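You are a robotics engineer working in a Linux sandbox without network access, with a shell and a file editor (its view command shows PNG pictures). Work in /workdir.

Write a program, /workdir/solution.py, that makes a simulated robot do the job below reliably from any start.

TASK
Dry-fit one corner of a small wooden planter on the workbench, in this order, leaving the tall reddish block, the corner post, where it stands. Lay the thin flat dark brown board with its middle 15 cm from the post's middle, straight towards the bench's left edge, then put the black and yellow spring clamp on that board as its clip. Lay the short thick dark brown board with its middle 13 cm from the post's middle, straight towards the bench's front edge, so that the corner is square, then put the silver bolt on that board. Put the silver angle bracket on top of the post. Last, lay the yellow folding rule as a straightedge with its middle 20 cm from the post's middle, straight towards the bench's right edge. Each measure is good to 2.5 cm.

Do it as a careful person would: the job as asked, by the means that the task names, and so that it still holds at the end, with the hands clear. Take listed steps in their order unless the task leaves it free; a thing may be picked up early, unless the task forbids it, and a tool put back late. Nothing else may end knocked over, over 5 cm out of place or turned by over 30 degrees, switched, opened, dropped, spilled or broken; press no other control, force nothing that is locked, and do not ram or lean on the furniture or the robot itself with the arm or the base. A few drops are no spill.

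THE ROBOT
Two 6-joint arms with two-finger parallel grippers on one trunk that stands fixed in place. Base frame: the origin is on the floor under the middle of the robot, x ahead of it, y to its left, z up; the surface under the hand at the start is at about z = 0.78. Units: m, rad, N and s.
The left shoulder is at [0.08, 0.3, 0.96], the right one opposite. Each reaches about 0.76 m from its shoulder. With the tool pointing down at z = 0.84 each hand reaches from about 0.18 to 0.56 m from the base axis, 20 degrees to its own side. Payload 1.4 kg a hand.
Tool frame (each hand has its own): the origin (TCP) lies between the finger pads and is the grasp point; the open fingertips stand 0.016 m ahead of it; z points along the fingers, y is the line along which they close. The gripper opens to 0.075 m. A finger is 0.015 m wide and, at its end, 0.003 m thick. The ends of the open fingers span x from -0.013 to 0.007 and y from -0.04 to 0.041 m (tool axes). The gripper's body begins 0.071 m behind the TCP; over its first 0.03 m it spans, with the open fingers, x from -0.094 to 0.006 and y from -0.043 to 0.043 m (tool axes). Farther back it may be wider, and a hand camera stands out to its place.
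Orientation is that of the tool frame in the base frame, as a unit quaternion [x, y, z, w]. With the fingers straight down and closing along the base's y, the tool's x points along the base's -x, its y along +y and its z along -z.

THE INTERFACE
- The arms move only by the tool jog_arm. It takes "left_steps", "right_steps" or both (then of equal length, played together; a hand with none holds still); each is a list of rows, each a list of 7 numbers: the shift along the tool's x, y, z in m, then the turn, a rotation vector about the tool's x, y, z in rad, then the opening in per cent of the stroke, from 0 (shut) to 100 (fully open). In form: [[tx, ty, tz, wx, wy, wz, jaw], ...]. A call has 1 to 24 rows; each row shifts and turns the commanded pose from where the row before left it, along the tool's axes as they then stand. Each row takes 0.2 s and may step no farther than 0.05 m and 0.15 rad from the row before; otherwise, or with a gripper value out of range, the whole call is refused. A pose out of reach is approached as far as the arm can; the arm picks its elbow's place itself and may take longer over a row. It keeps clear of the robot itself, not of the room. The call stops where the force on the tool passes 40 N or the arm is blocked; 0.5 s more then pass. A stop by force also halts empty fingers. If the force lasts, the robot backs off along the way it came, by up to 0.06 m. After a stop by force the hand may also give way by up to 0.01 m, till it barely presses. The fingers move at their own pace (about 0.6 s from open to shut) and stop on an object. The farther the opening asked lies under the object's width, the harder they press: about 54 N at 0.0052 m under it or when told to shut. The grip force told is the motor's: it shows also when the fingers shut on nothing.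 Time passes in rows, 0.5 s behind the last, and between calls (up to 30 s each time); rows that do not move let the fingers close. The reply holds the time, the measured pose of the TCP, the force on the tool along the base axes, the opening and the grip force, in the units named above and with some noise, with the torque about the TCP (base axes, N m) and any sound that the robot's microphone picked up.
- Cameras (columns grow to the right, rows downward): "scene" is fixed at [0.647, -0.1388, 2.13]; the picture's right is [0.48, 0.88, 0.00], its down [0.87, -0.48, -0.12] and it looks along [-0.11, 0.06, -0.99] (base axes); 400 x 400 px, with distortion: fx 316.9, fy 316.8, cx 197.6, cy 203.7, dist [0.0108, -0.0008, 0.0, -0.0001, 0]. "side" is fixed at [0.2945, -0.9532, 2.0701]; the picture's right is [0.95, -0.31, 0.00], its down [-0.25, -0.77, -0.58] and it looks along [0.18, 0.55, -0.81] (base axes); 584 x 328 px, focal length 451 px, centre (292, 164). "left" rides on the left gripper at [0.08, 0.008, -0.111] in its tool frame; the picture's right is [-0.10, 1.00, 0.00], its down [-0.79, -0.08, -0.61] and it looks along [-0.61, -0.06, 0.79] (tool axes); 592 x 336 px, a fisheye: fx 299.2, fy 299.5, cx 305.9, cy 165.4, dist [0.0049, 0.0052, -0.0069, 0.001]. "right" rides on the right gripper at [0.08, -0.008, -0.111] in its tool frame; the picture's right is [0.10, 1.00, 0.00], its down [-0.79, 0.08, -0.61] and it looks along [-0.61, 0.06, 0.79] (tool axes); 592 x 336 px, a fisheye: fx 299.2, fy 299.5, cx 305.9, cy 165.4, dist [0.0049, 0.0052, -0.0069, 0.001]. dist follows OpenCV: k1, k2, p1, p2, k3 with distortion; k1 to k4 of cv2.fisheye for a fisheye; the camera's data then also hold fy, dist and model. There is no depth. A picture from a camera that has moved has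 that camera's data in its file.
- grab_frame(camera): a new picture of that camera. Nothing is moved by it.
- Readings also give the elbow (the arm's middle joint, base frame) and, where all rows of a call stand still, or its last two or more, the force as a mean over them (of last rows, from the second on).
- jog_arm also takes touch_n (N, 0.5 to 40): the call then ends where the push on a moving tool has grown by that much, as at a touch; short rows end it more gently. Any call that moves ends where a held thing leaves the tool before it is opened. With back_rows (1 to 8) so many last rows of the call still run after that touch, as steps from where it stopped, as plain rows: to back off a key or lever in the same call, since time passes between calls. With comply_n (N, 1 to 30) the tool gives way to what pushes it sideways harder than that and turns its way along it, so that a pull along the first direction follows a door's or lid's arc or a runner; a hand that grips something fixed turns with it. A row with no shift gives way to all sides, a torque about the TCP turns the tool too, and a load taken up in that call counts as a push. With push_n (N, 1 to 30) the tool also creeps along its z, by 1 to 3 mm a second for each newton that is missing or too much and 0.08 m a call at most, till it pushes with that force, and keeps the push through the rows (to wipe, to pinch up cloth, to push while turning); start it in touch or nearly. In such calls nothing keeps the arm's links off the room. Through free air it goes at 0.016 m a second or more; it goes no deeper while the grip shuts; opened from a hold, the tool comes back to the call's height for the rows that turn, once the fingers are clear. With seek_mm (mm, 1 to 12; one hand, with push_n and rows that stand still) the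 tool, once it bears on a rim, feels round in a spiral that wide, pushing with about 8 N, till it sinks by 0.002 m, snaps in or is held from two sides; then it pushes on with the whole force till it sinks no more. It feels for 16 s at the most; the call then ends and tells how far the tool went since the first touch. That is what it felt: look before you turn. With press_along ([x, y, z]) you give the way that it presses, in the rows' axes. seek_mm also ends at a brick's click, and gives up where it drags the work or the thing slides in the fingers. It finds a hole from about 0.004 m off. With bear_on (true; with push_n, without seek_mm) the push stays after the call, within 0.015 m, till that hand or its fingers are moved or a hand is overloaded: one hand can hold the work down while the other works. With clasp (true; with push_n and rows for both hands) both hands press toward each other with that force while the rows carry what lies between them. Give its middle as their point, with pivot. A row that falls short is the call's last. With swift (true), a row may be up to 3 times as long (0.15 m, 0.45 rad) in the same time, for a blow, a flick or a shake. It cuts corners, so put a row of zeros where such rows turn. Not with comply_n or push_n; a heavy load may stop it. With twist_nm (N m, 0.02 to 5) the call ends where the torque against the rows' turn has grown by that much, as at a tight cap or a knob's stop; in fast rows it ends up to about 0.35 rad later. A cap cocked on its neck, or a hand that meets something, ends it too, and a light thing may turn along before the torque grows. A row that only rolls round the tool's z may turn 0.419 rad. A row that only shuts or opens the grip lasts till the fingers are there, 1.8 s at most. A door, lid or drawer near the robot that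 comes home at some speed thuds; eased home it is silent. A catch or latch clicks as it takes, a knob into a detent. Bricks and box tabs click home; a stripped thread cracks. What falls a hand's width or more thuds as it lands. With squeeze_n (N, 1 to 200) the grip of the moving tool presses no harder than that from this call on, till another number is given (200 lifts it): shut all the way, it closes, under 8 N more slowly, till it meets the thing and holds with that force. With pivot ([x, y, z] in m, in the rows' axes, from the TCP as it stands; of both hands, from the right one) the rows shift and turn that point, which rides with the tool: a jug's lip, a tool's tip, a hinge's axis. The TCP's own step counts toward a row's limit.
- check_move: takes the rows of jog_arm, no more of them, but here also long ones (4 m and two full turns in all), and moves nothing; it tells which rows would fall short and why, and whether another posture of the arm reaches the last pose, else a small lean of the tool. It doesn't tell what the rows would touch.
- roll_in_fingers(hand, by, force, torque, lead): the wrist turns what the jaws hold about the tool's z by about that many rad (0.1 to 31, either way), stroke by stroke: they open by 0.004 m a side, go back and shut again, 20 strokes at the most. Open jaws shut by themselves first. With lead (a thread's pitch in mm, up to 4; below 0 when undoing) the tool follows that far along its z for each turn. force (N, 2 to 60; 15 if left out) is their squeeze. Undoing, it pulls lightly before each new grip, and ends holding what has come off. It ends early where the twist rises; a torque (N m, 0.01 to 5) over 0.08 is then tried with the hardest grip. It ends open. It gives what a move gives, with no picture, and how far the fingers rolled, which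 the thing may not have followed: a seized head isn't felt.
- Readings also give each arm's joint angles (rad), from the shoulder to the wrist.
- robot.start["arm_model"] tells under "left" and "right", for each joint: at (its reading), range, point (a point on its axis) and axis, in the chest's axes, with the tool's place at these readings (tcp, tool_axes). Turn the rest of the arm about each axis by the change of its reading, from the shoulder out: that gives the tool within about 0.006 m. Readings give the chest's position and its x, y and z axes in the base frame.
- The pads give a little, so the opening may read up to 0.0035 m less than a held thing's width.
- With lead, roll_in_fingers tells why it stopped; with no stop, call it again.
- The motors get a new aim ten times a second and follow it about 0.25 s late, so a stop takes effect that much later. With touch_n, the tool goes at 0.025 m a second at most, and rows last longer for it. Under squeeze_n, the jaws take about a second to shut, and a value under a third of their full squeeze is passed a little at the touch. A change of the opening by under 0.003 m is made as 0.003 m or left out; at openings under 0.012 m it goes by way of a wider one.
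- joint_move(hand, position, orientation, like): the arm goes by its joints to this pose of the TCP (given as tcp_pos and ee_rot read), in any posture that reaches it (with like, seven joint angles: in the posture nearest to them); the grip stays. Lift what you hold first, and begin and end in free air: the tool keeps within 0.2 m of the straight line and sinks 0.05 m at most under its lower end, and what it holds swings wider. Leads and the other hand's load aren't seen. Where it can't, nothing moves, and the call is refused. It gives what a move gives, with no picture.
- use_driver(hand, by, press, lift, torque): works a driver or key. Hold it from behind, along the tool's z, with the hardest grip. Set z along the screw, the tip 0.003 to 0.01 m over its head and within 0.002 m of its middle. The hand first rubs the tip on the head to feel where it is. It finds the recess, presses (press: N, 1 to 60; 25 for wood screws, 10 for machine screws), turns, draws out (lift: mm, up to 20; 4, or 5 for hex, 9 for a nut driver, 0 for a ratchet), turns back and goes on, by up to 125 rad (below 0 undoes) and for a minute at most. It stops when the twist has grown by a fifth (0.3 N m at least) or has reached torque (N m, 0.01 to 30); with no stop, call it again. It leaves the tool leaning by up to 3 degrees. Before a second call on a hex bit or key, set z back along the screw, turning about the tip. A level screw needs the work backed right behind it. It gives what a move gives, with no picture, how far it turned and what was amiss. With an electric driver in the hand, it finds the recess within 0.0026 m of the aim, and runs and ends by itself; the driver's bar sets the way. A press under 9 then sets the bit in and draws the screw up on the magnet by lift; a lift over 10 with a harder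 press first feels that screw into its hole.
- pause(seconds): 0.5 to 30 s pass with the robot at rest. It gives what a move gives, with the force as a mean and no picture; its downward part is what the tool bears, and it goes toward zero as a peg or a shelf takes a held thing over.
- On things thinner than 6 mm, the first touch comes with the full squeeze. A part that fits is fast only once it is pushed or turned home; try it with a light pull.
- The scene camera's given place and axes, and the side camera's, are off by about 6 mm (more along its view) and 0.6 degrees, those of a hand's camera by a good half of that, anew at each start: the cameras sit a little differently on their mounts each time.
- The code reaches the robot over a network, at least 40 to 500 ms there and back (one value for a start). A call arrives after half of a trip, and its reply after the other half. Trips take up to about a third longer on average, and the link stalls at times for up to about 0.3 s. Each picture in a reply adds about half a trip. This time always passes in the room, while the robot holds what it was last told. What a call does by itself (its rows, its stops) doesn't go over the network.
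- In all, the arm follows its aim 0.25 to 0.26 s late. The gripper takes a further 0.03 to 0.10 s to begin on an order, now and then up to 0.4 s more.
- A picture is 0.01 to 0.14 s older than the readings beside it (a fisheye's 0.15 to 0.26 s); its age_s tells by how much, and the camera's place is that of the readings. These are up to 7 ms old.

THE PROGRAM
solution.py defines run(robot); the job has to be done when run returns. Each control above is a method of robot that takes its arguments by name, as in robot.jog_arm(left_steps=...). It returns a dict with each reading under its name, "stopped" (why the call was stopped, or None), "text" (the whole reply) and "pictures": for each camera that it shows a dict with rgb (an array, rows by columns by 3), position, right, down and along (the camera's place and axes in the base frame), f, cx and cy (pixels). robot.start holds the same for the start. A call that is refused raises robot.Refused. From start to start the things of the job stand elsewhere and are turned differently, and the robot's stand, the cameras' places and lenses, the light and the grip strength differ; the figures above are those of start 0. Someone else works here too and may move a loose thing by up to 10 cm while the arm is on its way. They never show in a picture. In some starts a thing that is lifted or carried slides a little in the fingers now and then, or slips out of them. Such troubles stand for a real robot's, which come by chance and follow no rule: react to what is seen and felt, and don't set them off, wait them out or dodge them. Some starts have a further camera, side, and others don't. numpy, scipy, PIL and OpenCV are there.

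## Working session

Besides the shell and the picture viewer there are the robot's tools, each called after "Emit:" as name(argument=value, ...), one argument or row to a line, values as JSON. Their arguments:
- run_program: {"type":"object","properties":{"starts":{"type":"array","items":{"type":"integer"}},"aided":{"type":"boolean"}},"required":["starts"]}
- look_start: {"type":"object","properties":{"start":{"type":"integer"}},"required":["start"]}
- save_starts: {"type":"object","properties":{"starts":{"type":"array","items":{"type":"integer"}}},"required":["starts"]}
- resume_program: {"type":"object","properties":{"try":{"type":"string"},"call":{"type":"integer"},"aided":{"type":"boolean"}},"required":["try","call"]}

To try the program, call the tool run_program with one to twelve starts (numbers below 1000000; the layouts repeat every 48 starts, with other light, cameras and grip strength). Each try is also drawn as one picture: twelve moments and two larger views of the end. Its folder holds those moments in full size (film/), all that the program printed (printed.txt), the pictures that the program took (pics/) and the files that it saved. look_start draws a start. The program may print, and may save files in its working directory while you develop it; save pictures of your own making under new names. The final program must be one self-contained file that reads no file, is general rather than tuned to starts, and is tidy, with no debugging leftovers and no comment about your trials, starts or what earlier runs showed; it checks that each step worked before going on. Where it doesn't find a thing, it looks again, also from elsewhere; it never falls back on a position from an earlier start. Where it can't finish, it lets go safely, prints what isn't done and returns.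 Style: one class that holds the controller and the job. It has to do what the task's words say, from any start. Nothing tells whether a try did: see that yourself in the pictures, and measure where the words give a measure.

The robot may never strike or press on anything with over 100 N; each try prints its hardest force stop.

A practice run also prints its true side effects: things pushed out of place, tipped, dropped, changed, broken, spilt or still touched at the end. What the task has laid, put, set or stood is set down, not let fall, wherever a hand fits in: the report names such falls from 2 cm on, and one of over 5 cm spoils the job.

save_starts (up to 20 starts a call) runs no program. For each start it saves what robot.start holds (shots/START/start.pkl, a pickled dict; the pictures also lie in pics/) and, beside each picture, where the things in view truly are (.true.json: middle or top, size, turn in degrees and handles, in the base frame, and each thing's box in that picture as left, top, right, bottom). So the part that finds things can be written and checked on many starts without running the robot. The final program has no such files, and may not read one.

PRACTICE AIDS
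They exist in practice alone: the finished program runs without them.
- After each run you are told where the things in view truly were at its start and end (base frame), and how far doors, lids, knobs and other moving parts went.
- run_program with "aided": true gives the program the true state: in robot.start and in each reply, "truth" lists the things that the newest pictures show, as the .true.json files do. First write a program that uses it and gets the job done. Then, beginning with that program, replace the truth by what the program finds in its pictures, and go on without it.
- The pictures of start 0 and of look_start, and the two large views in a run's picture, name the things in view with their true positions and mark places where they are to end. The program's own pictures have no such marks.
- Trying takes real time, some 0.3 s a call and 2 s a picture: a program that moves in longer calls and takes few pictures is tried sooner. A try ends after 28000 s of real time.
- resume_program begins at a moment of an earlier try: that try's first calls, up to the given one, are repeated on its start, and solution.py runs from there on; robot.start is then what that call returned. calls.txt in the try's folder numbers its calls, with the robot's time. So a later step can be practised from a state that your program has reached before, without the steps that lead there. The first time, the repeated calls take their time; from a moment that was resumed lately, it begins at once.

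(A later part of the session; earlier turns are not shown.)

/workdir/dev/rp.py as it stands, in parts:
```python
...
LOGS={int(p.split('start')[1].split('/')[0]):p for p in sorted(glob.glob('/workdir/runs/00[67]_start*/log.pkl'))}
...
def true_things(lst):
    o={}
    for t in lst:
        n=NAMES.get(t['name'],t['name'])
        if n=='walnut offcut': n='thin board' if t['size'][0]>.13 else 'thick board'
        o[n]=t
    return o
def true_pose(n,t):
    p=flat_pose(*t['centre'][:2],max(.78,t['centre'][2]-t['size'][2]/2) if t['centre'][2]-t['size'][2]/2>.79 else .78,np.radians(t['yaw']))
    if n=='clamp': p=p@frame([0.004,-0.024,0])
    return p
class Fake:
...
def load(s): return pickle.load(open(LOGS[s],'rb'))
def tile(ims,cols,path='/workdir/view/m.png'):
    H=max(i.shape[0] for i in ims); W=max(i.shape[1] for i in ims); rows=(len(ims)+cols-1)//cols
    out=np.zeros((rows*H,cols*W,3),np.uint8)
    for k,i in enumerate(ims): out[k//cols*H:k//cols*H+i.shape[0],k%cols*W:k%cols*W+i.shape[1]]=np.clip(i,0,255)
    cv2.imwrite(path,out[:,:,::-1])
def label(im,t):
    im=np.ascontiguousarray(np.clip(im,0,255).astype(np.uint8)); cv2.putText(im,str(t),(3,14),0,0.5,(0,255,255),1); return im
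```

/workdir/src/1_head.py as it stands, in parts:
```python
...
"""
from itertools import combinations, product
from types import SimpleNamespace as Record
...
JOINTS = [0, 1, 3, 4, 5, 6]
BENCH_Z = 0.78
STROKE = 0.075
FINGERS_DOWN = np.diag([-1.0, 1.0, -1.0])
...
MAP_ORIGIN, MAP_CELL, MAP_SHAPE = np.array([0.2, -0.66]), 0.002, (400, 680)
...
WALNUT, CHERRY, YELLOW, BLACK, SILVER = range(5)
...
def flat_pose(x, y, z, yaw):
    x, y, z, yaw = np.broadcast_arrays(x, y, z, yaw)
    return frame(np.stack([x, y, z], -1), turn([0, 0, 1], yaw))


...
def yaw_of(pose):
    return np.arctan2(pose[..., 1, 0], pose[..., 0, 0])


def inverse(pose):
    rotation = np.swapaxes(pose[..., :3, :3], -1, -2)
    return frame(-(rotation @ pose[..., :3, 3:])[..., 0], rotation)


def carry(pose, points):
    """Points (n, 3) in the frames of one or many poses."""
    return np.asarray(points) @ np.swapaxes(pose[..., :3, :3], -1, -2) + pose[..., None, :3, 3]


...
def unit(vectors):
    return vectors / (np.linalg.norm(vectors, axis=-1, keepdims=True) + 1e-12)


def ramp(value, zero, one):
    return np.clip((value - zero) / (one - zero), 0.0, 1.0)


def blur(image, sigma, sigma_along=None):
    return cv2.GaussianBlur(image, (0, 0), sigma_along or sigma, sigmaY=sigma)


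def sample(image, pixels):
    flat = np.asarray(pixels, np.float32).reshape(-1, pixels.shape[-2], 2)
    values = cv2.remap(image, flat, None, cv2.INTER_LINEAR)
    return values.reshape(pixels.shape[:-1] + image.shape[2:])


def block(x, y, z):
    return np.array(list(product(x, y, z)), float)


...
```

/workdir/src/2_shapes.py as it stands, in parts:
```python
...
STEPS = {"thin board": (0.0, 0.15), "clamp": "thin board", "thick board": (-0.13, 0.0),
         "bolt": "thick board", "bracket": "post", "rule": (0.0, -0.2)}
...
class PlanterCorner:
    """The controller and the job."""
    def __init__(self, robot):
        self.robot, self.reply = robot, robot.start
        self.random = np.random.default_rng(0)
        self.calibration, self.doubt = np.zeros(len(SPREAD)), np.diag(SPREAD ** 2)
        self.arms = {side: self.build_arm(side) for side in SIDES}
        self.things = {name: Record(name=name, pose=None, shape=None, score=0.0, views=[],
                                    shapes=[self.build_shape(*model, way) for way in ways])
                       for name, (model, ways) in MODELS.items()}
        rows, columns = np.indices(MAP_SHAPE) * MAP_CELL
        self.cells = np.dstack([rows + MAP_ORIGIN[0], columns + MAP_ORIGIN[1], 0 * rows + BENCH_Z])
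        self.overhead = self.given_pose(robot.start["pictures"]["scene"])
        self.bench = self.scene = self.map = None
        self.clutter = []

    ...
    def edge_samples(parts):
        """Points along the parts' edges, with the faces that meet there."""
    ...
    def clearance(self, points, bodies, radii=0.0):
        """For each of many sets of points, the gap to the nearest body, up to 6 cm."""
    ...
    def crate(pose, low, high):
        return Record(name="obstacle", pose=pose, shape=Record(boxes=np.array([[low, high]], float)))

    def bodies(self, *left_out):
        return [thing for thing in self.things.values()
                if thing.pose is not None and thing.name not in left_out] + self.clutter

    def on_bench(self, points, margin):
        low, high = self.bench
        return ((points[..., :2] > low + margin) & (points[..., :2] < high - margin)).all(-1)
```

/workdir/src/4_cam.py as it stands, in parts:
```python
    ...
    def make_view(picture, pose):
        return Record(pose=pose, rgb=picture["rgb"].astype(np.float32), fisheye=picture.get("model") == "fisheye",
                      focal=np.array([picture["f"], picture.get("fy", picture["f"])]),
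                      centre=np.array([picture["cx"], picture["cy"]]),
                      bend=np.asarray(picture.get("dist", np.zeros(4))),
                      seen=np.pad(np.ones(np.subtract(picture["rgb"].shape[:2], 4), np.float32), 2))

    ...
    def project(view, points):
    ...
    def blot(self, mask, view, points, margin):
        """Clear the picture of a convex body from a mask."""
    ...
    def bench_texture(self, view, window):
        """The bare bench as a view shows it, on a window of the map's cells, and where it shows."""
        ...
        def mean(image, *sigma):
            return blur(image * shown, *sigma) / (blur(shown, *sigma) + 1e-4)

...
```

View /workdir/view/m.png

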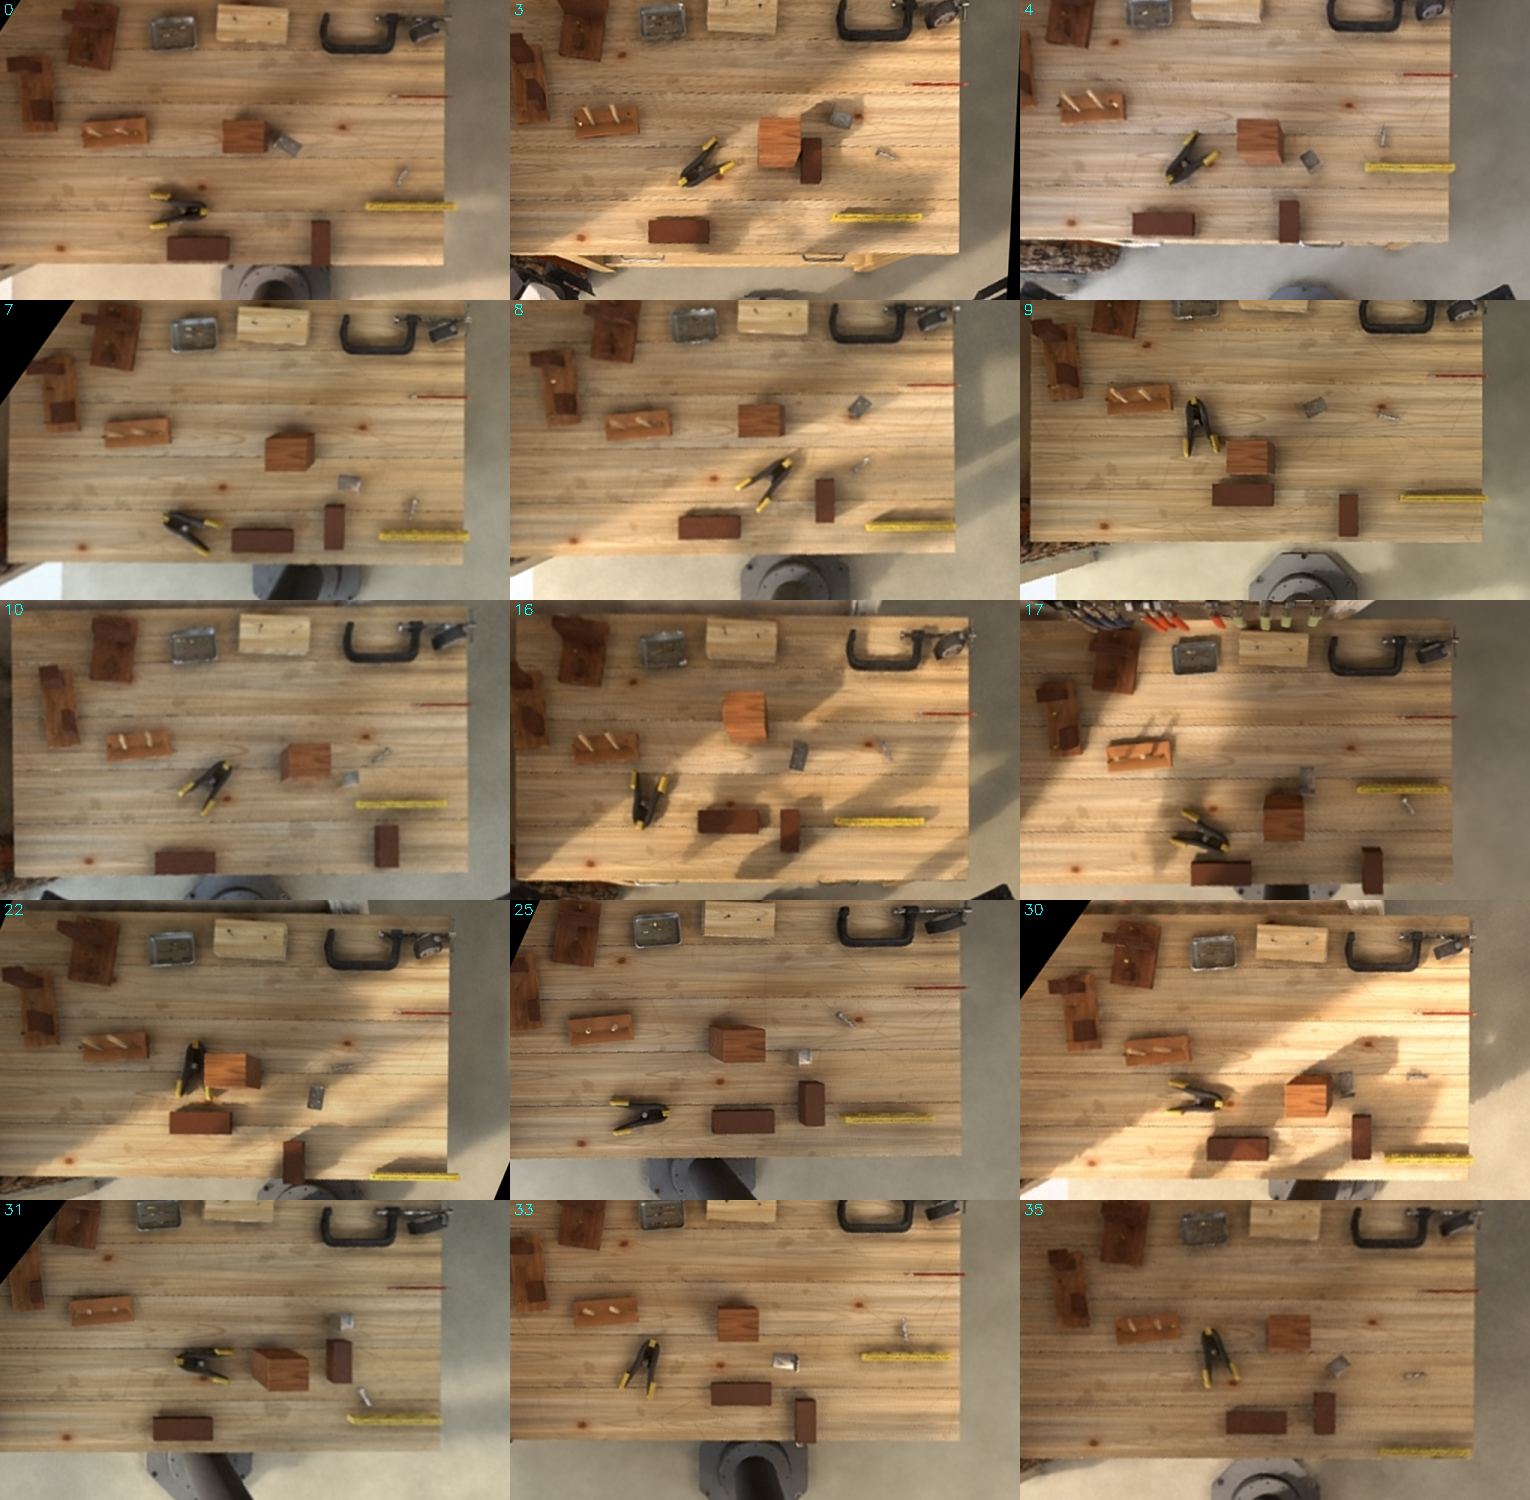

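```bash
cd /workdir; cat > src/5_find.py <<'E'
    # ------------------------------------------------------------------ finding things

    def add_colours(self, view):
        """Give a view its planes of colour classes and tones, judged against the bench's wood."""
        rgb = blur(view.rgb, 0.8 if view.fisheye else 0.45)
        tones, spots = np.log(rgb + 8), self.cells[::8, ::8].reshape(-1, 3)
        pixels = self.project(view, spots[self.on_bench(spots, 0.02)])
        shown = sample(view.seen, pixels) > 0.9
        wood = np.median(sample(tones, pixels)[shown] if shown.sum() > 50 else tones[view.seen > 0], 0)
        red, green, blue = np.moveaxis(tones - wood, -1, 0)
        warm, cold = red - green, blue - (red + green) / 2
        glare = ramp(rgb[..., 0], 238, 252)
        view.planes = np.dstack([
            ramp(warm - 0.1 * green, 0.16, 0.28) * ramp(green, -0.2, -0.6) * ramp(cold + 0.1 * green, -0.55, -0.4),
            ramp(warm, 0.08, 0.22) * ramp(cold, -0.05, -0.2),
            ramp(-cold - 1.5 * np.maximum(warm, 0), 0.12, 0.4),
            ramp(green, -0.4, -1.0) * ramp(warm, 0.15, 0.05),
            ramp(cold - warm, 0.06, 0.32) * (1 - glare * ramp(rgb[..., 2], 240, 215)),
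            tones]).astype(np.float32)
        view.blurred = {}

    def visible_part(self, view, thing, pose):
        """Where in a view no other thing stands before a thing at this pose."""
        mask, eye = view.seen.copy(), view.pose[:3, 3]
        for other in self.things.values():
            if other is not thing and other.pose is not None:
                top, rise = other.pose[2, 3] + other.shape.size[2], other.pose[2, 3] - pose[2, 3]
                nearer = np.linalg.norm((other.pose[:3, 3] - eye)[:2]) < np.linalg.norm((pose[:3, 3] - eye)[:2])
                if top > pose[2, 3] + 0.005 and (nearer or rise > 0.005):
                    for part, _ in other.shape.parts:
                        self.blot(mask, view, carry(other.pose, part), 0)
        return mask

    def outline_match(self, view, mask, shape, poses, width):
        """For many poses, how well a shape's outline shows in a view, and the share of it in sight."""
        edges, eyes = shape.edges, carry(inverse(poses), [view.pose[:3, 3]])[:, 0]
        facing = [eyes @ normals.T > (edges.points * normals).sum(1) for normals in (edges.first, edges.second)]
        which, spot = np.nonzero(facing[0] != facing[1])
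        rays = edges.points[spot] - eyes[which]
        across = np.cross(edges.steps[spot], rays)
        lengths = np.linalg.norm(across, axis=1) / (rays * rays).sum(1)
        across = unit(across) * np.sign((across * (edges.first + edges.second)[spot]).sum(1, keepdims=True))
        pixel = np.linalg.norm(eyes[0]) / view.focal[0]
        reach = max(round(width / pixel), 1.3)
        if reach not in view.blurred:
            view.blurred[reach] = blur(view.planes, reach / 2.2)
        rays, across = (np.einsum("nij,nj->ni", poses[which, :3, :3], way) for way in (rays, across))
        inner, outer = (self.project(view, view.pose[:3, 3] + rays + way * pixel * across) for way in (-reach, reach))
        step = sample(view.blurred[reach], inner) - sample(view.blurred[reach], outer)
        contrast = np.tanh(np.linalg.norm(step[:, -3:], axis=1) / 0.45)
        match = 0.7 * step[np.arange(len(spot)), edges.colours[spot]] + 0.3 * contrast
        weights = lengths * sample(mask, inner) * sample(mask, outer)
        total, in_sight, matched = (np.bincount(which, value, len(poses)) for value in (lengths, weights, weights * match))
        return matched / (in_sight + 0.1 * total), in_sight / total

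    def floor_under(self, thing, point):
        """The height of what a thing rests on at a place."""
        for base in (self.things[name] for name in ("post", "thick board", "thin board")):
            if base.pose is not None and isinstance(STEPS.get(thing.name), str):
                if (np.abs(carry(inverse(base.pose), [point])[0, :2]) < base.shape.size[:2] / 2 + 0.004).all():
                    return base.pose[2, 3] + base.shape.size[2]
        return BENCH_Z

    def fit(self, thing, shape, guess, views, span, any_turn=False):
        """Move a thing from a guess, by up to `span`, till its outline fits some views best."""
        masks, radius = [self.visible_part(view, thing, guess) for view in views], np.hypot(*shape.size[:2]) / 2
        best, step = np.array([*guess[:3, 3], yaw_of(guess)]), 0.006 if span > 0.01 else 0.003
        shifts = np.arange(-round(span / step), round(span / step) + 1)
        turns = np.arange(0, shape.period, min(1.3 * step / radius, 0.26)) if any_turn else shifts * step / radius
        while step > 0.0005:
            tried = best + block(shifts * step, shifts * step, (0,), turns)
            results = np.array([self.outline_match(view, mask, shape, flat_pose(*tried.T), max(step, 0.0015))
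                                for view, mask in zip(views, masks)])
            weights = results[:, 1] * [[1.0 if view.fisheye else 0.6] for view in views]
            best = tried[((results[:, 0] - 0.12) * weights).sum(0).argmax()]
            step, shifts = step / 2, np.arange(-2, 3)
            turns = shifts * step / radius
        pose = flat_pose(*best)
        results = np.array([self.outline_match(view, mask, shape, pose[None], 0.003) for view, mask in zip(views, masks)])
        match, sight = results[..., 0].T
        return Record(thing=thing, shape=shape, pose=pose, sight=sight.max(), score=match @ sight / (sight.sum() + 1e-6))

    def search(self, thing, views, around=None, count=5):
        """Fits of a thing at the places where the last view shows its colour, the best first."""
        view, shape, fits = views[-1], thing.shapes[0], []
        colour, base = shape.parts[-2:][0][1], self.things.get(STEPS.get(thing.name))
        floors = [BENCH_Z] + ([base.pose[2, 3] + base.shape.size[2]] if base and base.pose is not None else [])
        for floor in floors:
            spots = self.cells[::2, ::2] + [0, 0, floor - BENCH_Z + 0.5 * shape.size[2]]
            pixels = self.project(view, spots)
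            shown = sample(view.planes[..., colour] * view.seen, pixels)
            sigma = max(np.sqrt(shape.size[0] * shape.size[1]) / 6 / MAP_CELL, 1.5)
            strength = blur(shown, sigma) - 0.7 * blur(shown, 2.5 * sigma)
            allowed = self.on_bench(spots, -0.005) & (spots[..., 0] < WORK_DEPTH)
            if around is not None:
                allowed &= np.linalg.norm(spots[..., :2] - around[:2], axis=2) < 0.14
            if floor > BENCH_Z:
                allowed &= np.linalg.norm(spots[..., :2] - base.pose[:2, 3], axis=2) < base.shape.size[0] / 2
            for _ in range(count if floor == BENCH_Z else 1):
                peak = np.unravel_index((strength * allowed).argmax(), strength.shape)
                if strength[peak] * allowed[peak] < 0.02:
                    break
                allowed &= np.linalg.norm(spots - spots[peak], axis=2) > max(0.25 * shape.size[0], 0.025)
                fits += [self.fit(thing, way, flat_pose(*spots[peak][:2], floor, 0), views, 0.024, True)
                         for way in thing.shapes]
        for found in fits:
            found.score -= 0.06 * (found.shape is not (thing.shape or thing.shapes[0]))
        return sorted((found for found in fits if found.sight > 0.25
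                       and abs(self.floor_under(thing, found.pose[:3, 3]) - found.pose[2, 3]) < 0.005),
                      key=lambda found: -found.score)

    def find_bench(self, view):
        """The bench top's corners, from its edges in the overhead view."""
        top = Record(edges=self.edge_samples([(block(*np.outer([*BENCH_SIZE, 0.002], [-0.5, 0.5])), CHERRY)]))
        tones = blur(np.log(view.rgb + 8), 0.7)
        middles = block(np.arange(0.54, 0.79, 0.004), np.arange(-0.1, 0.25, 0.004), (BENCH_Z,))
        score = 0
        for corner, along, outward in (((-1, -1), (0, 1), (-1, 0)), ((-1, -1), (1, 0), (0, -1))):
            line = (np.multiply(corner, 0.5) + np.outer(np.linspace(0, 1, 60), along)) * BENCH_SIZE
            inner, outer = (sample(tones, self.project(view, middles[:, None] + np.c_[line + way * np.array(outward), np.zeros(60)]))
                            for way in (-0.008, 0.008))
            score = score + np.tanh((inner - outer) @ [1, 0, -1] / 0.2).mean(1)
        middle = middles[score.argmax(), :2]
        self.bench = middle - BENCH_SIZE / 2, middle + BENCH_SIZE / 2
E
python - <<'E'
import re
p='/workdir/src/1_head.py'; s=open(p).read()
s=s.replace("BENCH_Z = 0.78\n","BENCH_Z, BENCH_SIZE, WORK_DEPTH = 0.78, np.array([0.69, 1.19]), 0.82\n")
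s=s.replace("""def block(x, y, z):
    return np.array(list(product(x, y, z)), float)""","""def block(*ranges):
    return np.stack(np.meshgrid(*ranges, indexing="ij"), -1).reshape(-1, len(ranges)).astype(float)""")
s=s.replace('''    flat = np.asarray(pixels, np.float32).reshape(-1, pixels.shape[-2], 2)
    values = cv2.remap(image, flat, None, cv2.INTER_LINEAR)
    return values.reshape(pixels.shape[:-1] + image.shape[2:])''','''    """An image's values at any array of pixel places, zero outside it."""
    flat = np.asarray(pixels, np.float32).reshape(-1, 2)
    rows = np.pad(flat, ((0, 512 - len(flat) % 512), (0, 0))).reshape(-1, 512, 2)
    values = cv2.remap(image, rows, None, cv2.INTER_LINEAR).reshape((-1,) + image.shape[2:])
    return values[:len(flat)].reshape(pixels.shape[:-1] + image.shape[2:])''')
s=s.replace("from itertools import combinations, product","from itertools import product")
open(p,'w').write(s)
p='/workdir/src/5_find.py'; s=open(p).read()
s=s.replace("""        top = Record(edges=self.edge_samples([(block(*np.outer([*BENCH_SIZE, 0.002], [-0.5, 0.5])), CHERRY)]))\n""","")
open(p,'w').write(s)
E
cat > dev/v2.py <<'E'
from rp import *
import time
ims=[]
for s in sorted(LOGS):
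    st,calls=load(s); job=PlanterCorner(Fake(st)); T=true_things(st['truth'])
    pics=[c[2]['pictures']['scene'] for c in calls if c[0]=='grab_frame' and c[1]['camera']=='scene']
    v=job.make_view(pics[0],job.overhead); v.rgb=(v.rgb+pics[1]['rgb'])/2
    job.find_bench(v); job.add_colours(v)
    print(s,np.round((job.bench[0]+job.bench[1])/2-T['workbench top']['top'][:2],3))
    px=job.project(v,job.cells[::-1,::-1])
    P=sample(v.planes,px)
    col=P[...,:5]@np.array([[255,0,0],[0,160,0],[255,255,0],[120,0,120],[0,200,255]])
    ims.append(label(cv2.resize(col,None,fx=.75,fy=.75,interpolation=cv2.INTER_AREA),s))
tile(ims,3)
E
cd dev; OMP_NUM_THREADS=1 python v2.py
```

```text
0 [-0.02  -0.002]
3 [-0.032 -0.022]
4 [-0.022 -0.016]
7 [-0.02  -0.004]
8 [-0.046 -0.002]
9 [-0.014  0.   ]
10 [ 0.002 -0.016]
16 [-0.026  0.008]
17 [-0.022 -0.02 ]
22 [-0.014 -0.014]
25 [-0.004 -0.018]
30 [-0.002 -0.022]
31 [0.012 0.01 ]
33 [-0.01  -0.018]
35 [-0.004 -0.03 ]
```

View /workdir/view/m.png

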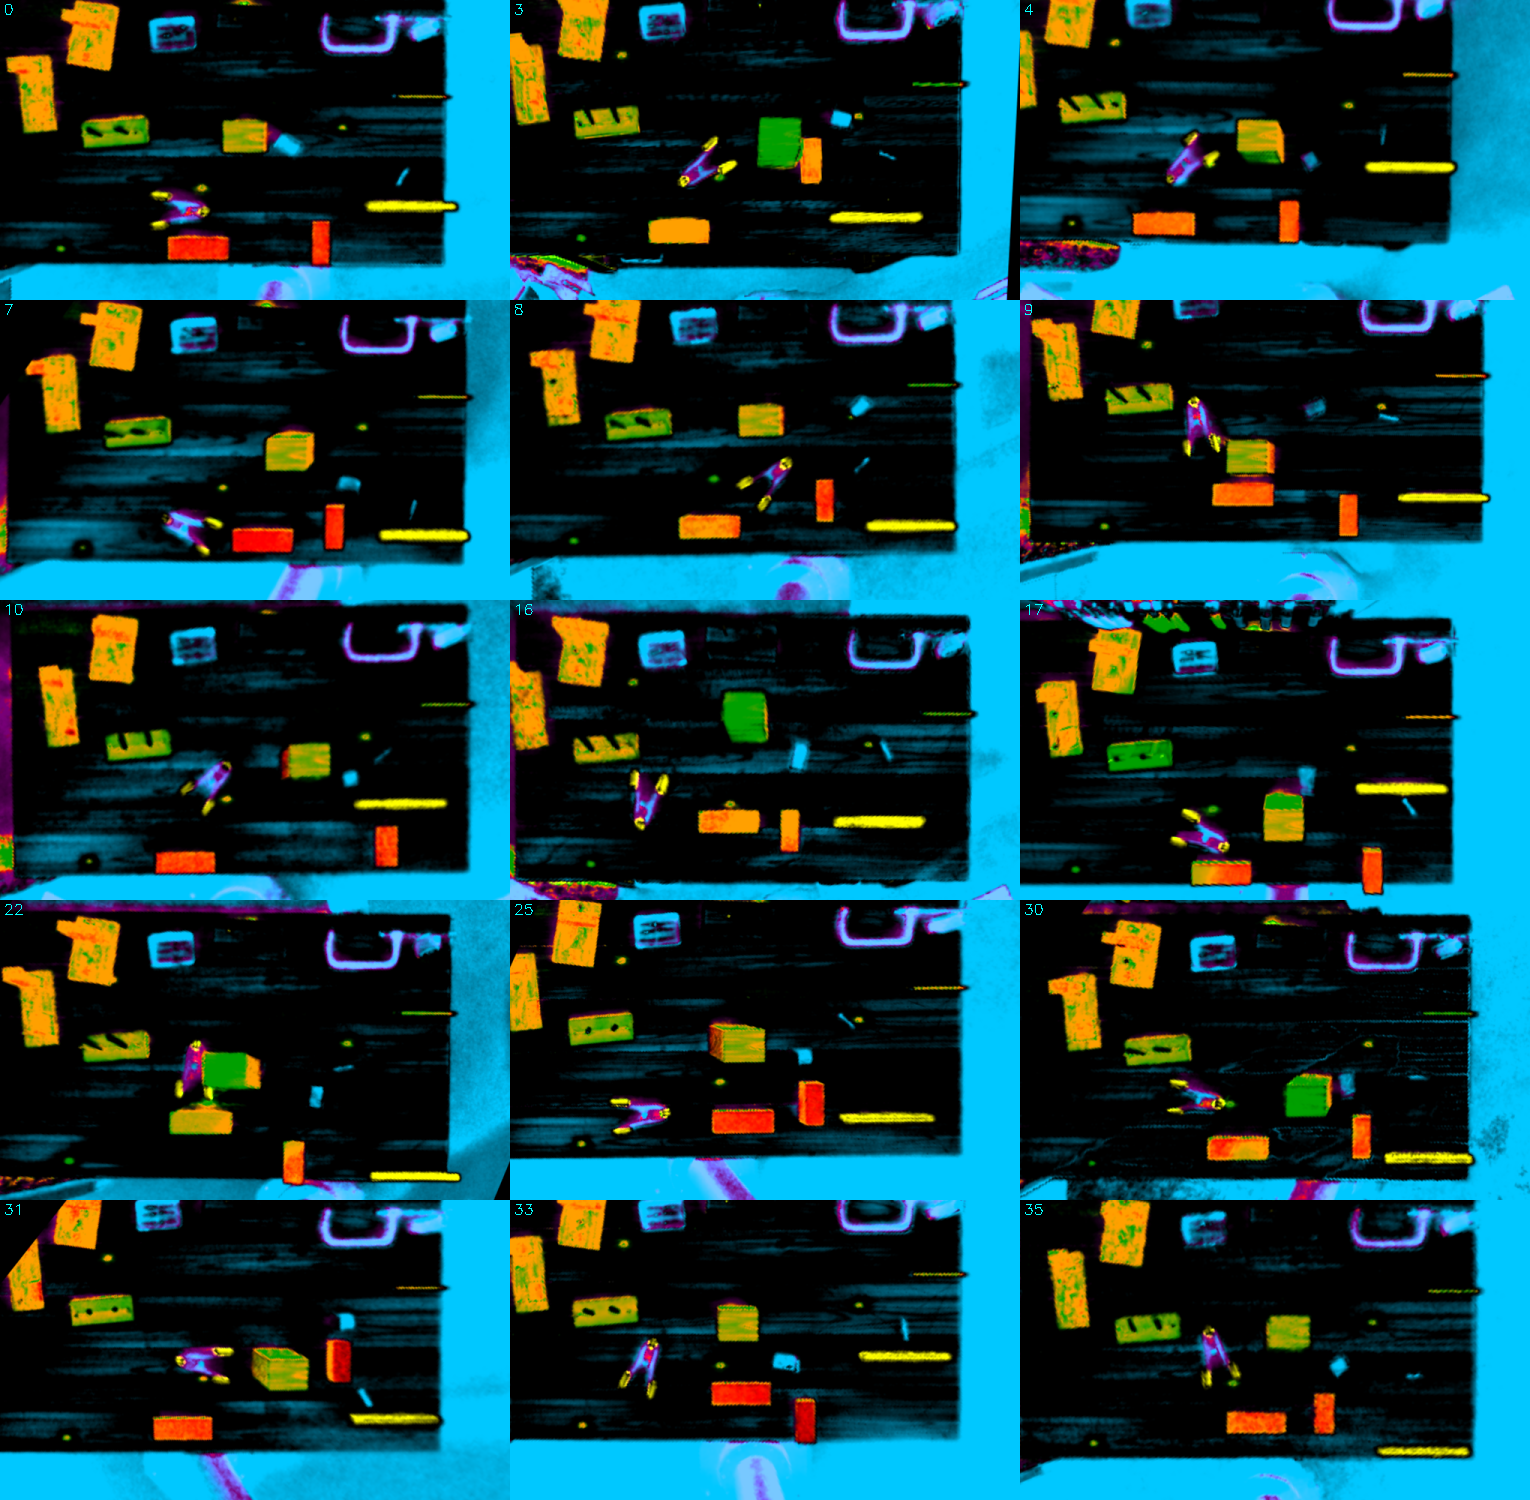

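```bash
cd /workdir; python - <<'E'
p='/workdir/src/5_find.py'; s=open(p).read()
s=s.replace("ramp(cold - warm, 0.06, 0.32) * (1 - glare * ramp(rgb[..., 2], 240, 215)),","ramp(cold - warm, 0.06, 0.32) * ramp(green, -1.6, -1.0) * (1 - glare * ramp(rgb[..., 2], 240, 215)),")
s=s.replace("for way in (-0.008, 0.008))","for way in (-0.005, 0.005))")
s+='''
    def overlaps(self, found, others):
        """Whether a fit takes up room that other things hold."""
        core = carry(found.pose, (found.shape.skin + found.shape.boxes.mean((0, 1))) / 2)
        return self.clearance(core[None], others)[0] < 0.001

    def find_clutter(self, view):
        """Boxes round whatever else stands on the bench."""
        marked = view.planes[..., [WALNUT, CHERRY, BLACK]].max(2) * view.seen
        for thing in self.things.values():
            if thing.pose is not None:
                self.blot(marked, view, carry(thing.pose, thing.shape.skin), 2)
        marked = (sample(marked, self.project(view, self.cells)) > 0.4) & self.on_bench(self.cells, 0.03)
        marked = cv2.morphologyEx(np.uint8(marked), cv2.MORPH_CLOSE, np.ones((7, 7)))
        self.clutter = []
        for outline in cv2.findContours(marked, cv2.RETR_EXTERNAL, cv2.CHAIN_APPROX_SIMPLE)[0]:
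            middle, size, angle = cv2.minAreaRect(outline[:, 0, ::-1].astype(np.float32) * MAP_CELL)
            if max(size) > 0.05:
                half = np.divide(size, 2) + 0.004
                self.clutter.append(self.crate(flat_pose(*(middle + MAP_ORIGIN), BENCH_Z, np.radians(angle)),
                                               (*-half, 0), (*half, 0.1 if min(size) > 0.03 else 0.01)))

    def read_scene(self, view):
        """Bring the things' places, the clutter and the map up to date from an overhead view."""
        self.scene = view
        for group in (("post", "thin board", "thick board", "rule"), ("clamp",), ("bracket",), ("bolt",)):
            fits = []
            for thing in (self.things[name] for name in group):
                if not self.track(thing, view):
                    fits += self.search(thing, [view], count=8)
                    thing.pose = None
            for found in sorted(fits, key=lambda found: -found.score):
                if found.thing.pose is None and not self.overlaps(found, self.bodies()[:-len(self.clutter) or None]):
                    found.thing.pose, found.thing.shape, found.thing.score = found.pose, found.shape, found.score
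                    found.thing.fits=[f for f in fits if f.thing is found.thing]
        self.find_clutter(view)
        grey, shown = self.bench_texture(view, np.s_[:, :])
        self.map = Record(grey=grey, shown=shown)

    def track(self, thing, view):
        return False
'''
open(p,'w').write(s)
p='/workdir/src/1_head.py'; s=open(p).read()
s=s.replace("np.array([0.69, 1.19])","np.array([0.7, 1.2])")
open(p,'w').write(s)
E
cat >> dev/rp.py <<'E'
def draw(job,view,im,sc=1,off=(0,0),things=None):
    for th in things or job.bodies():
        if th.pose is None: continue
        if hasattr(th.shape,'parts'):
            e=th.shape.edges; eye=carry(inverse(th.pose),[view.pose[:3,3]])[0]
            rim=(((eye-e.points)*e.first).sum(1)>0)!=(((eye-e.points)*e.second).sum(1)>0)
            for p in (job.project(view,carry(th.pose,e.points[rim]))+.5-off)*sc: 
                if np.abs(p).max()<5000: cv2.circle(im,(int(p[0]),int(p[1])),1,(0,255,0),-1)
        else:
            P=(job.project(view,carry(th.pose,block(*th.shape.boxes[0].T)))+.5-off)*sc
            cv2.polylines(im,[cv2.convexHull(np.int32(P))],True,(255,0,255),1)
def err(n,pose,t):
    tp=true_pose(n,t); d=pose[:3,3]-tp[:3,3]; per=np.pi if n not in('clamp','bracket','bolt') else 2*np.pi
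    return d[0]*1e3,d[1]*1e3,np.degrees((yaw_of(pose)-yaw_of(tp)+per/2)%per-per/2)
def scene0(s):
    st,calls=load(s); job=PlanterCorner(Fake(st)); T=true_things(st['truth'])
    pics=[c[2]['pictures']['scene'] for c in calls if c[0]=='grab_frame' and c[1]['camera']=='scene']
    v=job.make_view(pics[0],job.overhead); v.rgb=(v.rgb+pics[1]['rgb'])/2
    job.find_bench(v); job.add_colours(v); job.read_scene(v)
    return st,calls,job,T,v
E
cat > dev/v3.py <<'E'
from rp import *
import time
ims=[]
for s in [int(a) for a in sys.argv[1:]] or sorted(LOGS):
    t0=time.time(); st,calls,job,T,v=scene0(s)
    E={n:err(n,th.pose,T[n]) if th.pose is not None else (999,999,0) for n,th in job.things.items()}
    m=np.median([e[:2] for e in E.values()],0)
    print(s,'%.0fs'%(time.time()-t0),'shift',m.round(),'bench',np.round(((job.bench[0]+job.bench[1])/2-T['workbench top']['top'][:2])*1e3-m),end=' ')
    for n,th in job.things.items():
        e=E[n]; other=max([f.score for f in getattr(th,'fits',[]) if np.linalg.norm(f.pose[:3,3]-th.pose[:3,3])>.03]+[0])
        print('| %s%s %.0f %.0f %.0f (%.2f %.2f)'%(n[:4],'' if th.shape is th.shapes[0] else '*',e[0]-m[0],e[1]-m[1],e[2],th.score,other),end=' ')
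    print()
E
cd dev; OMP_NUM_THREADS=1 timeout 570 python v3.py
```

```text
0 19s shift [-8. 14.] bench [ -3. -12.] | post 2 -1 -1 (0.67 0.34) | thin 0 2 -1 (0.75 0.45) | thic 430 736 7 (0.44 0.62) | rule -4 -4 -0 (0.66 0.42) | clam 4 9 -2 (0.50 0.42) | brac -1 0 -0 (0.52 0.25) | bolt -34 -123 -147 (0.27 0.46) 
3 20s shift [20. -7.] bench [-48. -11.] | post -3 2 -3 (0.58 0.37) | thin 1 0 -0 (0.75 0.45) | thic -0 1 -2 (0.74 0.58) | rule 0 3 -0 (0.69 0.57) | clam 2 -6 -0 (0.47 0.29) | brac -0 -3 170 (0.41 0.27) | bolt 145 -204 -70 (0.30 0.33) 
4 20s shift [ 0. -2.] bench [-14. -10.] | post 0 -3 1 (0.61 0.35) | thin 7 -2 -0 (0.78 0.43) | thic 4 0 0 (0.74 0.69) | rule -0 0 -1 (0.66 0.54) | clam 8 -8 -3 (0.49 0.27) | brac -230 453 -114 (0.33 0.33) | bolt -314 703 15 (0.30 0.48) 
7 18s shift [-9.  9.] bench [-3. -9.] | post 3 -2 0 (0.72 0.37) | thin 1 1 -1 (0.75 0.42) | thic 0 -1 -2 (0.67 0.69) | rule -4 0 -1 (0.63 0.43) | clam 1 -3 -0 (0.45 0.25) | brac -237 189 -106 (0.31 0.31) | bolt -65 629 77 (0.43 0.39) 
8 18s shift [-31.   8.] bench [-11.  -6.] | post 2 0 0 (0.66 0.33) | thin -2 -0 0 (0.76 0.45) | thic 0 -1 0 (0.69 0.68) | rule 1 -2 -0 (0.68 0.43) | clam -6 8 1 (0.42 0.25) | brac 2 0 176 (0.45 0.30) | bolt -242 217 137 (0.35 0.25) 
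9 17s shift [-2.  8.] bench [-8. -3.] | post 1 -0 -1 (0.58 0.40) | thin 2 0 -0 (0.75 0.43) | thic 1 2 0 (0.79 0.54) | rule 0 5 -0 (0.71 0.60) | clam -7 -1 1 (0.54 0.29) | brac -287 -465 68 (0.22 0.21) | bolt -340 120 18 (0.27 0.28) 
10 16s shift [16. -3.] bench [-5. -9.] | post 273 483 82 (0.49 0.48) | thin -4 -2 0 (0.73 0.46) | thic* 0 0 1 (0.70 0.67) | rule 0 -3 0 (0.67 0.58) | clam -10 9 1 (0.49 0.18) | brac 2 -32 1 (0.31 0.29) | bolt -29 485 -34 (0.24 0.28) 
16 16s shift [-1. 14.] bench [-17.  -2.] | post -3 0 1 (0.57 0.50) | thin 0 -1 -0 (0.72 0.54) | thic -1 1 -1 (0.69 0.66) | rule -2 3 -0 (0.66 0.44) | clam 4 -3 -2 (0.47 0.31) | brac 0 -2 3 (0.43 0.25) | bolt 225 5 -121 (0.55 0.30) 
17 18s shift [-11. -10.] bench [-7. -2.] | post -0 1 -1 (0.72 0.44) | thin 1 -2 -1 (0.61 0.44) | thic 0 -0 1 (0.64 0.60) | rule -3 -0 -0 (0.68 0.55) | clam 3 1 -2 (0.50 0.22) | brac -5 0 1 (0.38 0.36) | bolt 355 66 56 (0.50 0.54) 
22 19s shift [2. 0.] bench [ -8. -10.] | post 0 2 -1 (0.69 0.60) | thin 4 -3 -1 (0.56 0.44) | thic* -2 -0 -2 (0.69 0.49) | rule -5 0 -1 (0.76 0.65) | clam -6 0 -0 (0.50 0.25) | brac* 375 394 -168 (0.46 0.41) | bolt 268 -94 171 (0.52 0.48) 
25 20s shift [ 7. -7.] bench [-7. -6.] | post 1 3 -1 (0.66 0.44) | thin 0 0 1 (0.76 0.53) | thic 3 0 0 (0.77 0.65) | rule 3 -4 0 (0.60 0.50) | clam -0 6 -0 (0.50 0.20) | brac -0 -26 -15 (0.38 0.37) | bolt -98 -314 132 (0.24 0.55) 
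30 19s shift [-0. -5.] bench [  2. -13.] | post -1 -0 -1 (0.68 0.38) | thin 0 -1 0 (0.72 0.51) | thic -2 0 -1 (0.72 0.65) | rule -4 2 -1 (0.62 0.51) | clam 5 1 -1 (0.46 0.23) | brac 141 -342 -9 (0.25 0.23) | bolt 281 562 5 (0.55 0.51) 
31 18s shift [16. 11.] bench [-0.  3.] | post 0 2 -3 (0.63 0.39) | thin 5 -2 0 (0.69 0.49) | thic 0 4 1 (0.62 0.66) | rule 2 0 -1 (0.48 0.42) | clam -1 -7 1 (0.46 0.28) | brac -6 -25 -11 (0.38 0.35) | bolt -4 1 0 (0.57 0.41) 
33 18s shift [-0. -7.] bench [-6. -7.] | post 2 -1 0 (0.75 0.35) | thin 3 -1 0 (0.75 0.39) | thic 3 0 1 (0.58 0.68) | rule 0 0 -0 (0.66 0.54) | clam -3 3 0 (0.51 0.27) | brac -1 -4 -1 (0.57 0.43) | bolt -300 1014 87 (0.34 0.42) 
35 18s shift [  2. -14.] bench [ -2. -12.] | post 2 -0 0 (0.57 0.37) | thin 2 0 -1 (0.73 0.40) | thic 2 0 0 (0.68 0.68) | rule 0 -3 -1 (0.64 0.53) | clam -5 -1 2 (0.45 0.26) | brac -9 10 -174 (0.34 0.19) | bolt -68 216 102 (0.21 0.21) 
```

```bash
cd /workdir
python - <<'E'
p='/workdir/src/5_find.py'; s=open(p).read()
a=s.index("    def search("); b=s.index("    def find_bench(")
s=s[:a]+'''    def likely_places(self, thing, views, floor, allowed, count):
        """Where the views show a thing's colour, in a patch of its size that no other thing explains."""
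        shape = thing.shapes[0]
        spots = self.cells[::2, ::2] + [0, 0, floor - BENCH_Z + min(0.5 * shape.size[2], 0.1 * shape.size[0])]
        shown, weight = 0, 0.2
        for view in views:
            free = view.seen.copy()
            for other in self.bodies(thing.name):
                if other.name in self.things and other.pose[2, 3] + other.shape.size[2] > floor + 0.003:
                    self.blot(free, view, carry(other.pose, other.shape.skin), 1)
            pixels = self.project(view, spots)
            shown += sample(view.planes[..., shape.parts[-2:][0][1]] * free, pixels)
            weight += sample(view.seen, pixels)
        shown, cell = shown / weight, 2 * MAP_CELL
        shown -= cv2.morphologyEx(shown, cv2.MORPH_OPEN, np.ones((1, int(1.7 * shape.size[0] / cell) | 1)))
        sigma = np.sqrt(shape.size[0] * shape.size[1]) / 4 / cell
        strength = (blur(shown, sigma) - 0.7 * blur(shown, 2.5 * sigma)) * allowed(spots)
        for _ in range(count):
            peak = np.unravel_index(strength.argmax(), strength.shape)
            if strength[peak] > 0.01:
                strength *= np.linalg.norm(spots - spots[peak], axis=2) > max(0.3 * shape.size[0], 0.03)
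                yield flat_pose(*spots[peak][:2], floor, 0)

    def search(self, thing, views):
        """The best fit of a thing anywhere on the bench or on the thing that it belongs on."""
        base = self.things.get(STEPS.get(thing.name))
        guesses = list(self.likely_places(thing, views, BENCH_Z, self.in_work_area, 4))
        if base and base.pose is not None:
            guesses += self.likely_places(thing, views, base.pose[2, 3] + base.shape.size[2],
                                          lambda spots: self.floor_under(thing, spots) > BENCH_Z, 1)
        fits = [self.fit(thing, shape, guess, views, 0.024, True)
                for guess in guesses for shape in thing.shapes[:None if thing.handled else 1]]
        others = [other for other in self.bodies(thing.name) if other.name in self.things]
        fits = [found for found in fits if found.sight > 0.25 and not self.overlaps(found, others)
                and abs(self.floor_under(thing, found.pose[:3, 3]) - found.pose[2, 3]) < 0.005]
        thing.fits = fits
        return max(fits, key=lambda found: found.score + 0.05 * (found.shape is thing.shape), default=None)

    def in_work_area(self, points):
        return self.on_bench(points, -0.005) & (points[..., 0] < self.bench[0][0] + 0.49) & (points[..., 1] < 0.5)

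'''+s[b:]
a=s.index("    def floor_under("); b=s.index("    def fit(")
s=s[:a]+'''    def floor_under(self, thing, points):
        """The height of what a thing rests on at some places."""
        base = self.things.get(STEPS.get(thing.name))
        if base is None or base.pose is None:
            return np.full(points.shape[:-1], BENCH_Z)
        local = (points - base.pose[:3, 3]) @ base.pose[:3, :2]
        return BENCH_Z + base.shape.size[2] * (np.abs(local) < base.shape.size[:2] / 2 + 0.004).all(-1)

'''+s[b:]
a=s.index("        for group in ((");b=s.index("        self.find_clutter(view)\n")
s=s[:a]+'''        for thing in self.things.values():
            found = self.search(thing, [view])
            if found:
                thing.pose, thing.shape, thing.score = found.pose, found.shape, found.score
'''+s[b:]
open(p,'w').write(s)
p='/workdir/src/1_head.py'; s=open(p).read()
s=s.replace("BENCH_Z, BENCH_SIZE, WORK_DEPTH = 0.78, np.array([0.7, 1.2]), 0.82","BENCH_Z, BENCH_SIZE = 0.78, np.array([0.69, 1.19])")
open(p,'w').write(s)
p='/workdir/src/2_shapes.py'; s=open(p).read()
s=s.replace("score=0.0, views=[],","score=0.0, handled=False,")
open(p,'w').write(s)
E
cd dev; OMP_NUM_THREADS=1 timeout 570 python v3.py
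```

```text
0 8s shift [-9. 13.] bench [-10. -15.] | post 3 0 -1 (0.67 0.00) | thin 1 2 -1 (0.76 0.48) | thic -2 -1 -1 (0.68 0.30) | rule -3 -3 -0 (0.66 0.54) | clam 5 9 -2 (0.50 0.25) | brac 0 1 -1 (0.52 0.26) | bolt -1 -6 -176 (0.40 0.31) 
3 7s shift [20. -5.] bench [-52. -17.] | post 12 0 -6 (0.34 0.34) | thin 2 -1 -0 (0.75 0.45) | thic -1 0 -1 (0.76 0.32) | rule 0 1 -0 (0.70 0.54) | clam 2 -8 -0 (0.48 0.00) | brac -1 -5 171 (0.41 0.19) | bolt -280 670 19 (0.41 0.34) 
4 7s shift [ 0. -3.] bench [-22. -13.] | post 0 -2 1 (0.61 0.00) | thin 7 -1 -1 (0.79 0.49) | thic 3 2 0 (0.74 0.45) | rule -0 1 -1 (0.66 0.51) | clam 8 -7 -3 (0.49 0.00) | brac -2 0 -6 (0.26 0.18) | bolt -295 195 -99 (0.33 0.22) 
7 8s shift [-9.  7.] bench [ -7. -15.] | post 3 -1 0 (0.72 0.00) | thin 2 2 -1 (0.75 0.37) | thic 0 1 -2 (0.67 0.52) | rule -3 2 -1 (0.63 0.50) | clam 1 -1 0 (0.45 0.21) | brac -2 -1 176 (0.35 0.20) | bolt -7 0 1 (0.32 0.22) 
8 8s shift [-30.   8.] bench [-19. -14.] | post 1 -0 1 (0.67 0.30) | thin -2 0 0 (0.77 0.47) | thic 0 -1 0 (0.70 0.26) | rule 0 -2 -0 (0.68 0.55) | clam -6 7 1 (0.43 0.26) | brac 2 0 177 (0.45 0.18) | bolt -251 139 129 (0.33 0.32) 
9 8s shift [-2.  7.] bench [-12.  -7.] | post 1 -0 0 (0.58 0.33) | thin 2 0 -0 (0.75 0.45) | thic 1 2 0 (0.79 0.39) | rule 0 5 -0 (0.72 0.59) | clam -7 -1 1 (0.54 0.27) | brac -2 0 0 (0.30 0.25) | bolt -3 -1 -180 (0.40 0.26) 
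10 8s shift [13. -5.] bench [-11. -11.] | post 0 6 2 (0.48 0.00) | thin -2 0 0 (0.73 0.46) | thic 2 0 0 (0.69 0.41) | rule 2 -1 0 (0.67 0.54) | clam -8 12 1 (0.49 0.23) | brac -10 -8 88 (0.31 0.24) | bolt 2 -0 -178 (0.22 0.17) 
16 8s shift [-2. 14.] bench [-24. -10.] | post -3 0 1 (0.57 0.33) | thin 0 -1 -0 (0.72 0.34) | thic -0 1 0 (0.69 0.41) | rule -1 3 -0 (0.66 0.53) | clam 5 -3 -2 (0.48 0.00) | brac 0 -1 2 (0.43 0.27) | bolt 2 4 177 (0.40 0.29) 
17 9s shift [-11. -11.] bench [-10.  -9.] | post 0 1 -1 (0.72 0.00) | thin 1 -2 -1 (0.61 0.42) | thic 0 0 1 (0.65 0.00) | rule -3 0 -0 (0.68 0.51) | clam 3 1 -2 (0.50 0.29) | brac -5 1 -3 (0.38 0.36) | bolt -6 -1 0 (0.55 0.37) 
22 7s shift [0. 1.] bench [-10. -15.] | post 2 2 -1 (0.69 0.38) | thin 6 -4 -1 (0.56 0.38) | thic 0 1 -1 (0.69 0.34) | rule -3 -0 -1 (0.76 0.60) | clam -5 0 -0 (0.51 0.20) | brac 2 -3 -176 (0.41 0.24) | bolt -301 640 167 (0.36 0.34) 
25 7s shift [ 8. -8.] bench [-12. -10.] | post 0 3 -1 (0.66 0.37) | thin -1 1 1 (0.76 0.53) | thic 1 0 0 (0.77 0.00) | rule 2 -3 0 (0.60 0.50) | clam -1 7 -0 (0.50 0.21) | brac -2 -26 -15 (0.38 0.29) | bolt 1 -1 -1 (0.41 0.20) 
30 7s shift [-2. -6.] bench [  0. -16.] | post 2 1 0 (0.68 0.29) | thin 2 0 0 (0.72 0.41) | thic 0 1 -1 (0.72 0.47) | rule -2 -3 -1 (0.60 0.53) | clam 6 4 -2 (0.46 0.25) | brac -4 -0 -0 (0.33 0.18) | bolt -4 -2 -176 (0.32 0.28) 
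31 6s shift [16. 11.] bench [-4. -1.] | post 1 3 -3 (0.63 0.29) | thin 5 -2 0 (0.69 0.44) | thic 0 5 0 (0.62 0.37) | rule 2 0 -1 (0.48 0.40) | clam -1 -7 1 (0.46 0.22) | brac -5 -24 -11 (0.38 0.27) | bolt -3 2 0 (0.57 0.24) 
33 7s shift [-0. -7.] bench [-10. -11.] | post 2 0 0 (0.75 0.00) | thin 3 -1 0 (0.76 0.47) | thic 3 1 1 (0.59 0.32) | rule 0 1 -0 (0.66 0.52) | clam -3 4 0 (0.51 0.25) | brac -1 -3 -1 (0.57 0.27) | bolt -2 -1 -175 (0.45 0.32) 
35 6s shift [  4. -14.] bench [ -7. -16.] | post 0 0 0 (0.57 0.00) | thin 0 -0 -1 (0.73 0.48) | thic 0 0 0 (0.68 0.00) | rule -2 -2 -1 (0.65 0.52) | clam -6 -1 2 (0.45 0.25) | brac -10 9 -175 (0.34 0.15) | bolt 72 594 -176 (0.27 0.27) 
```

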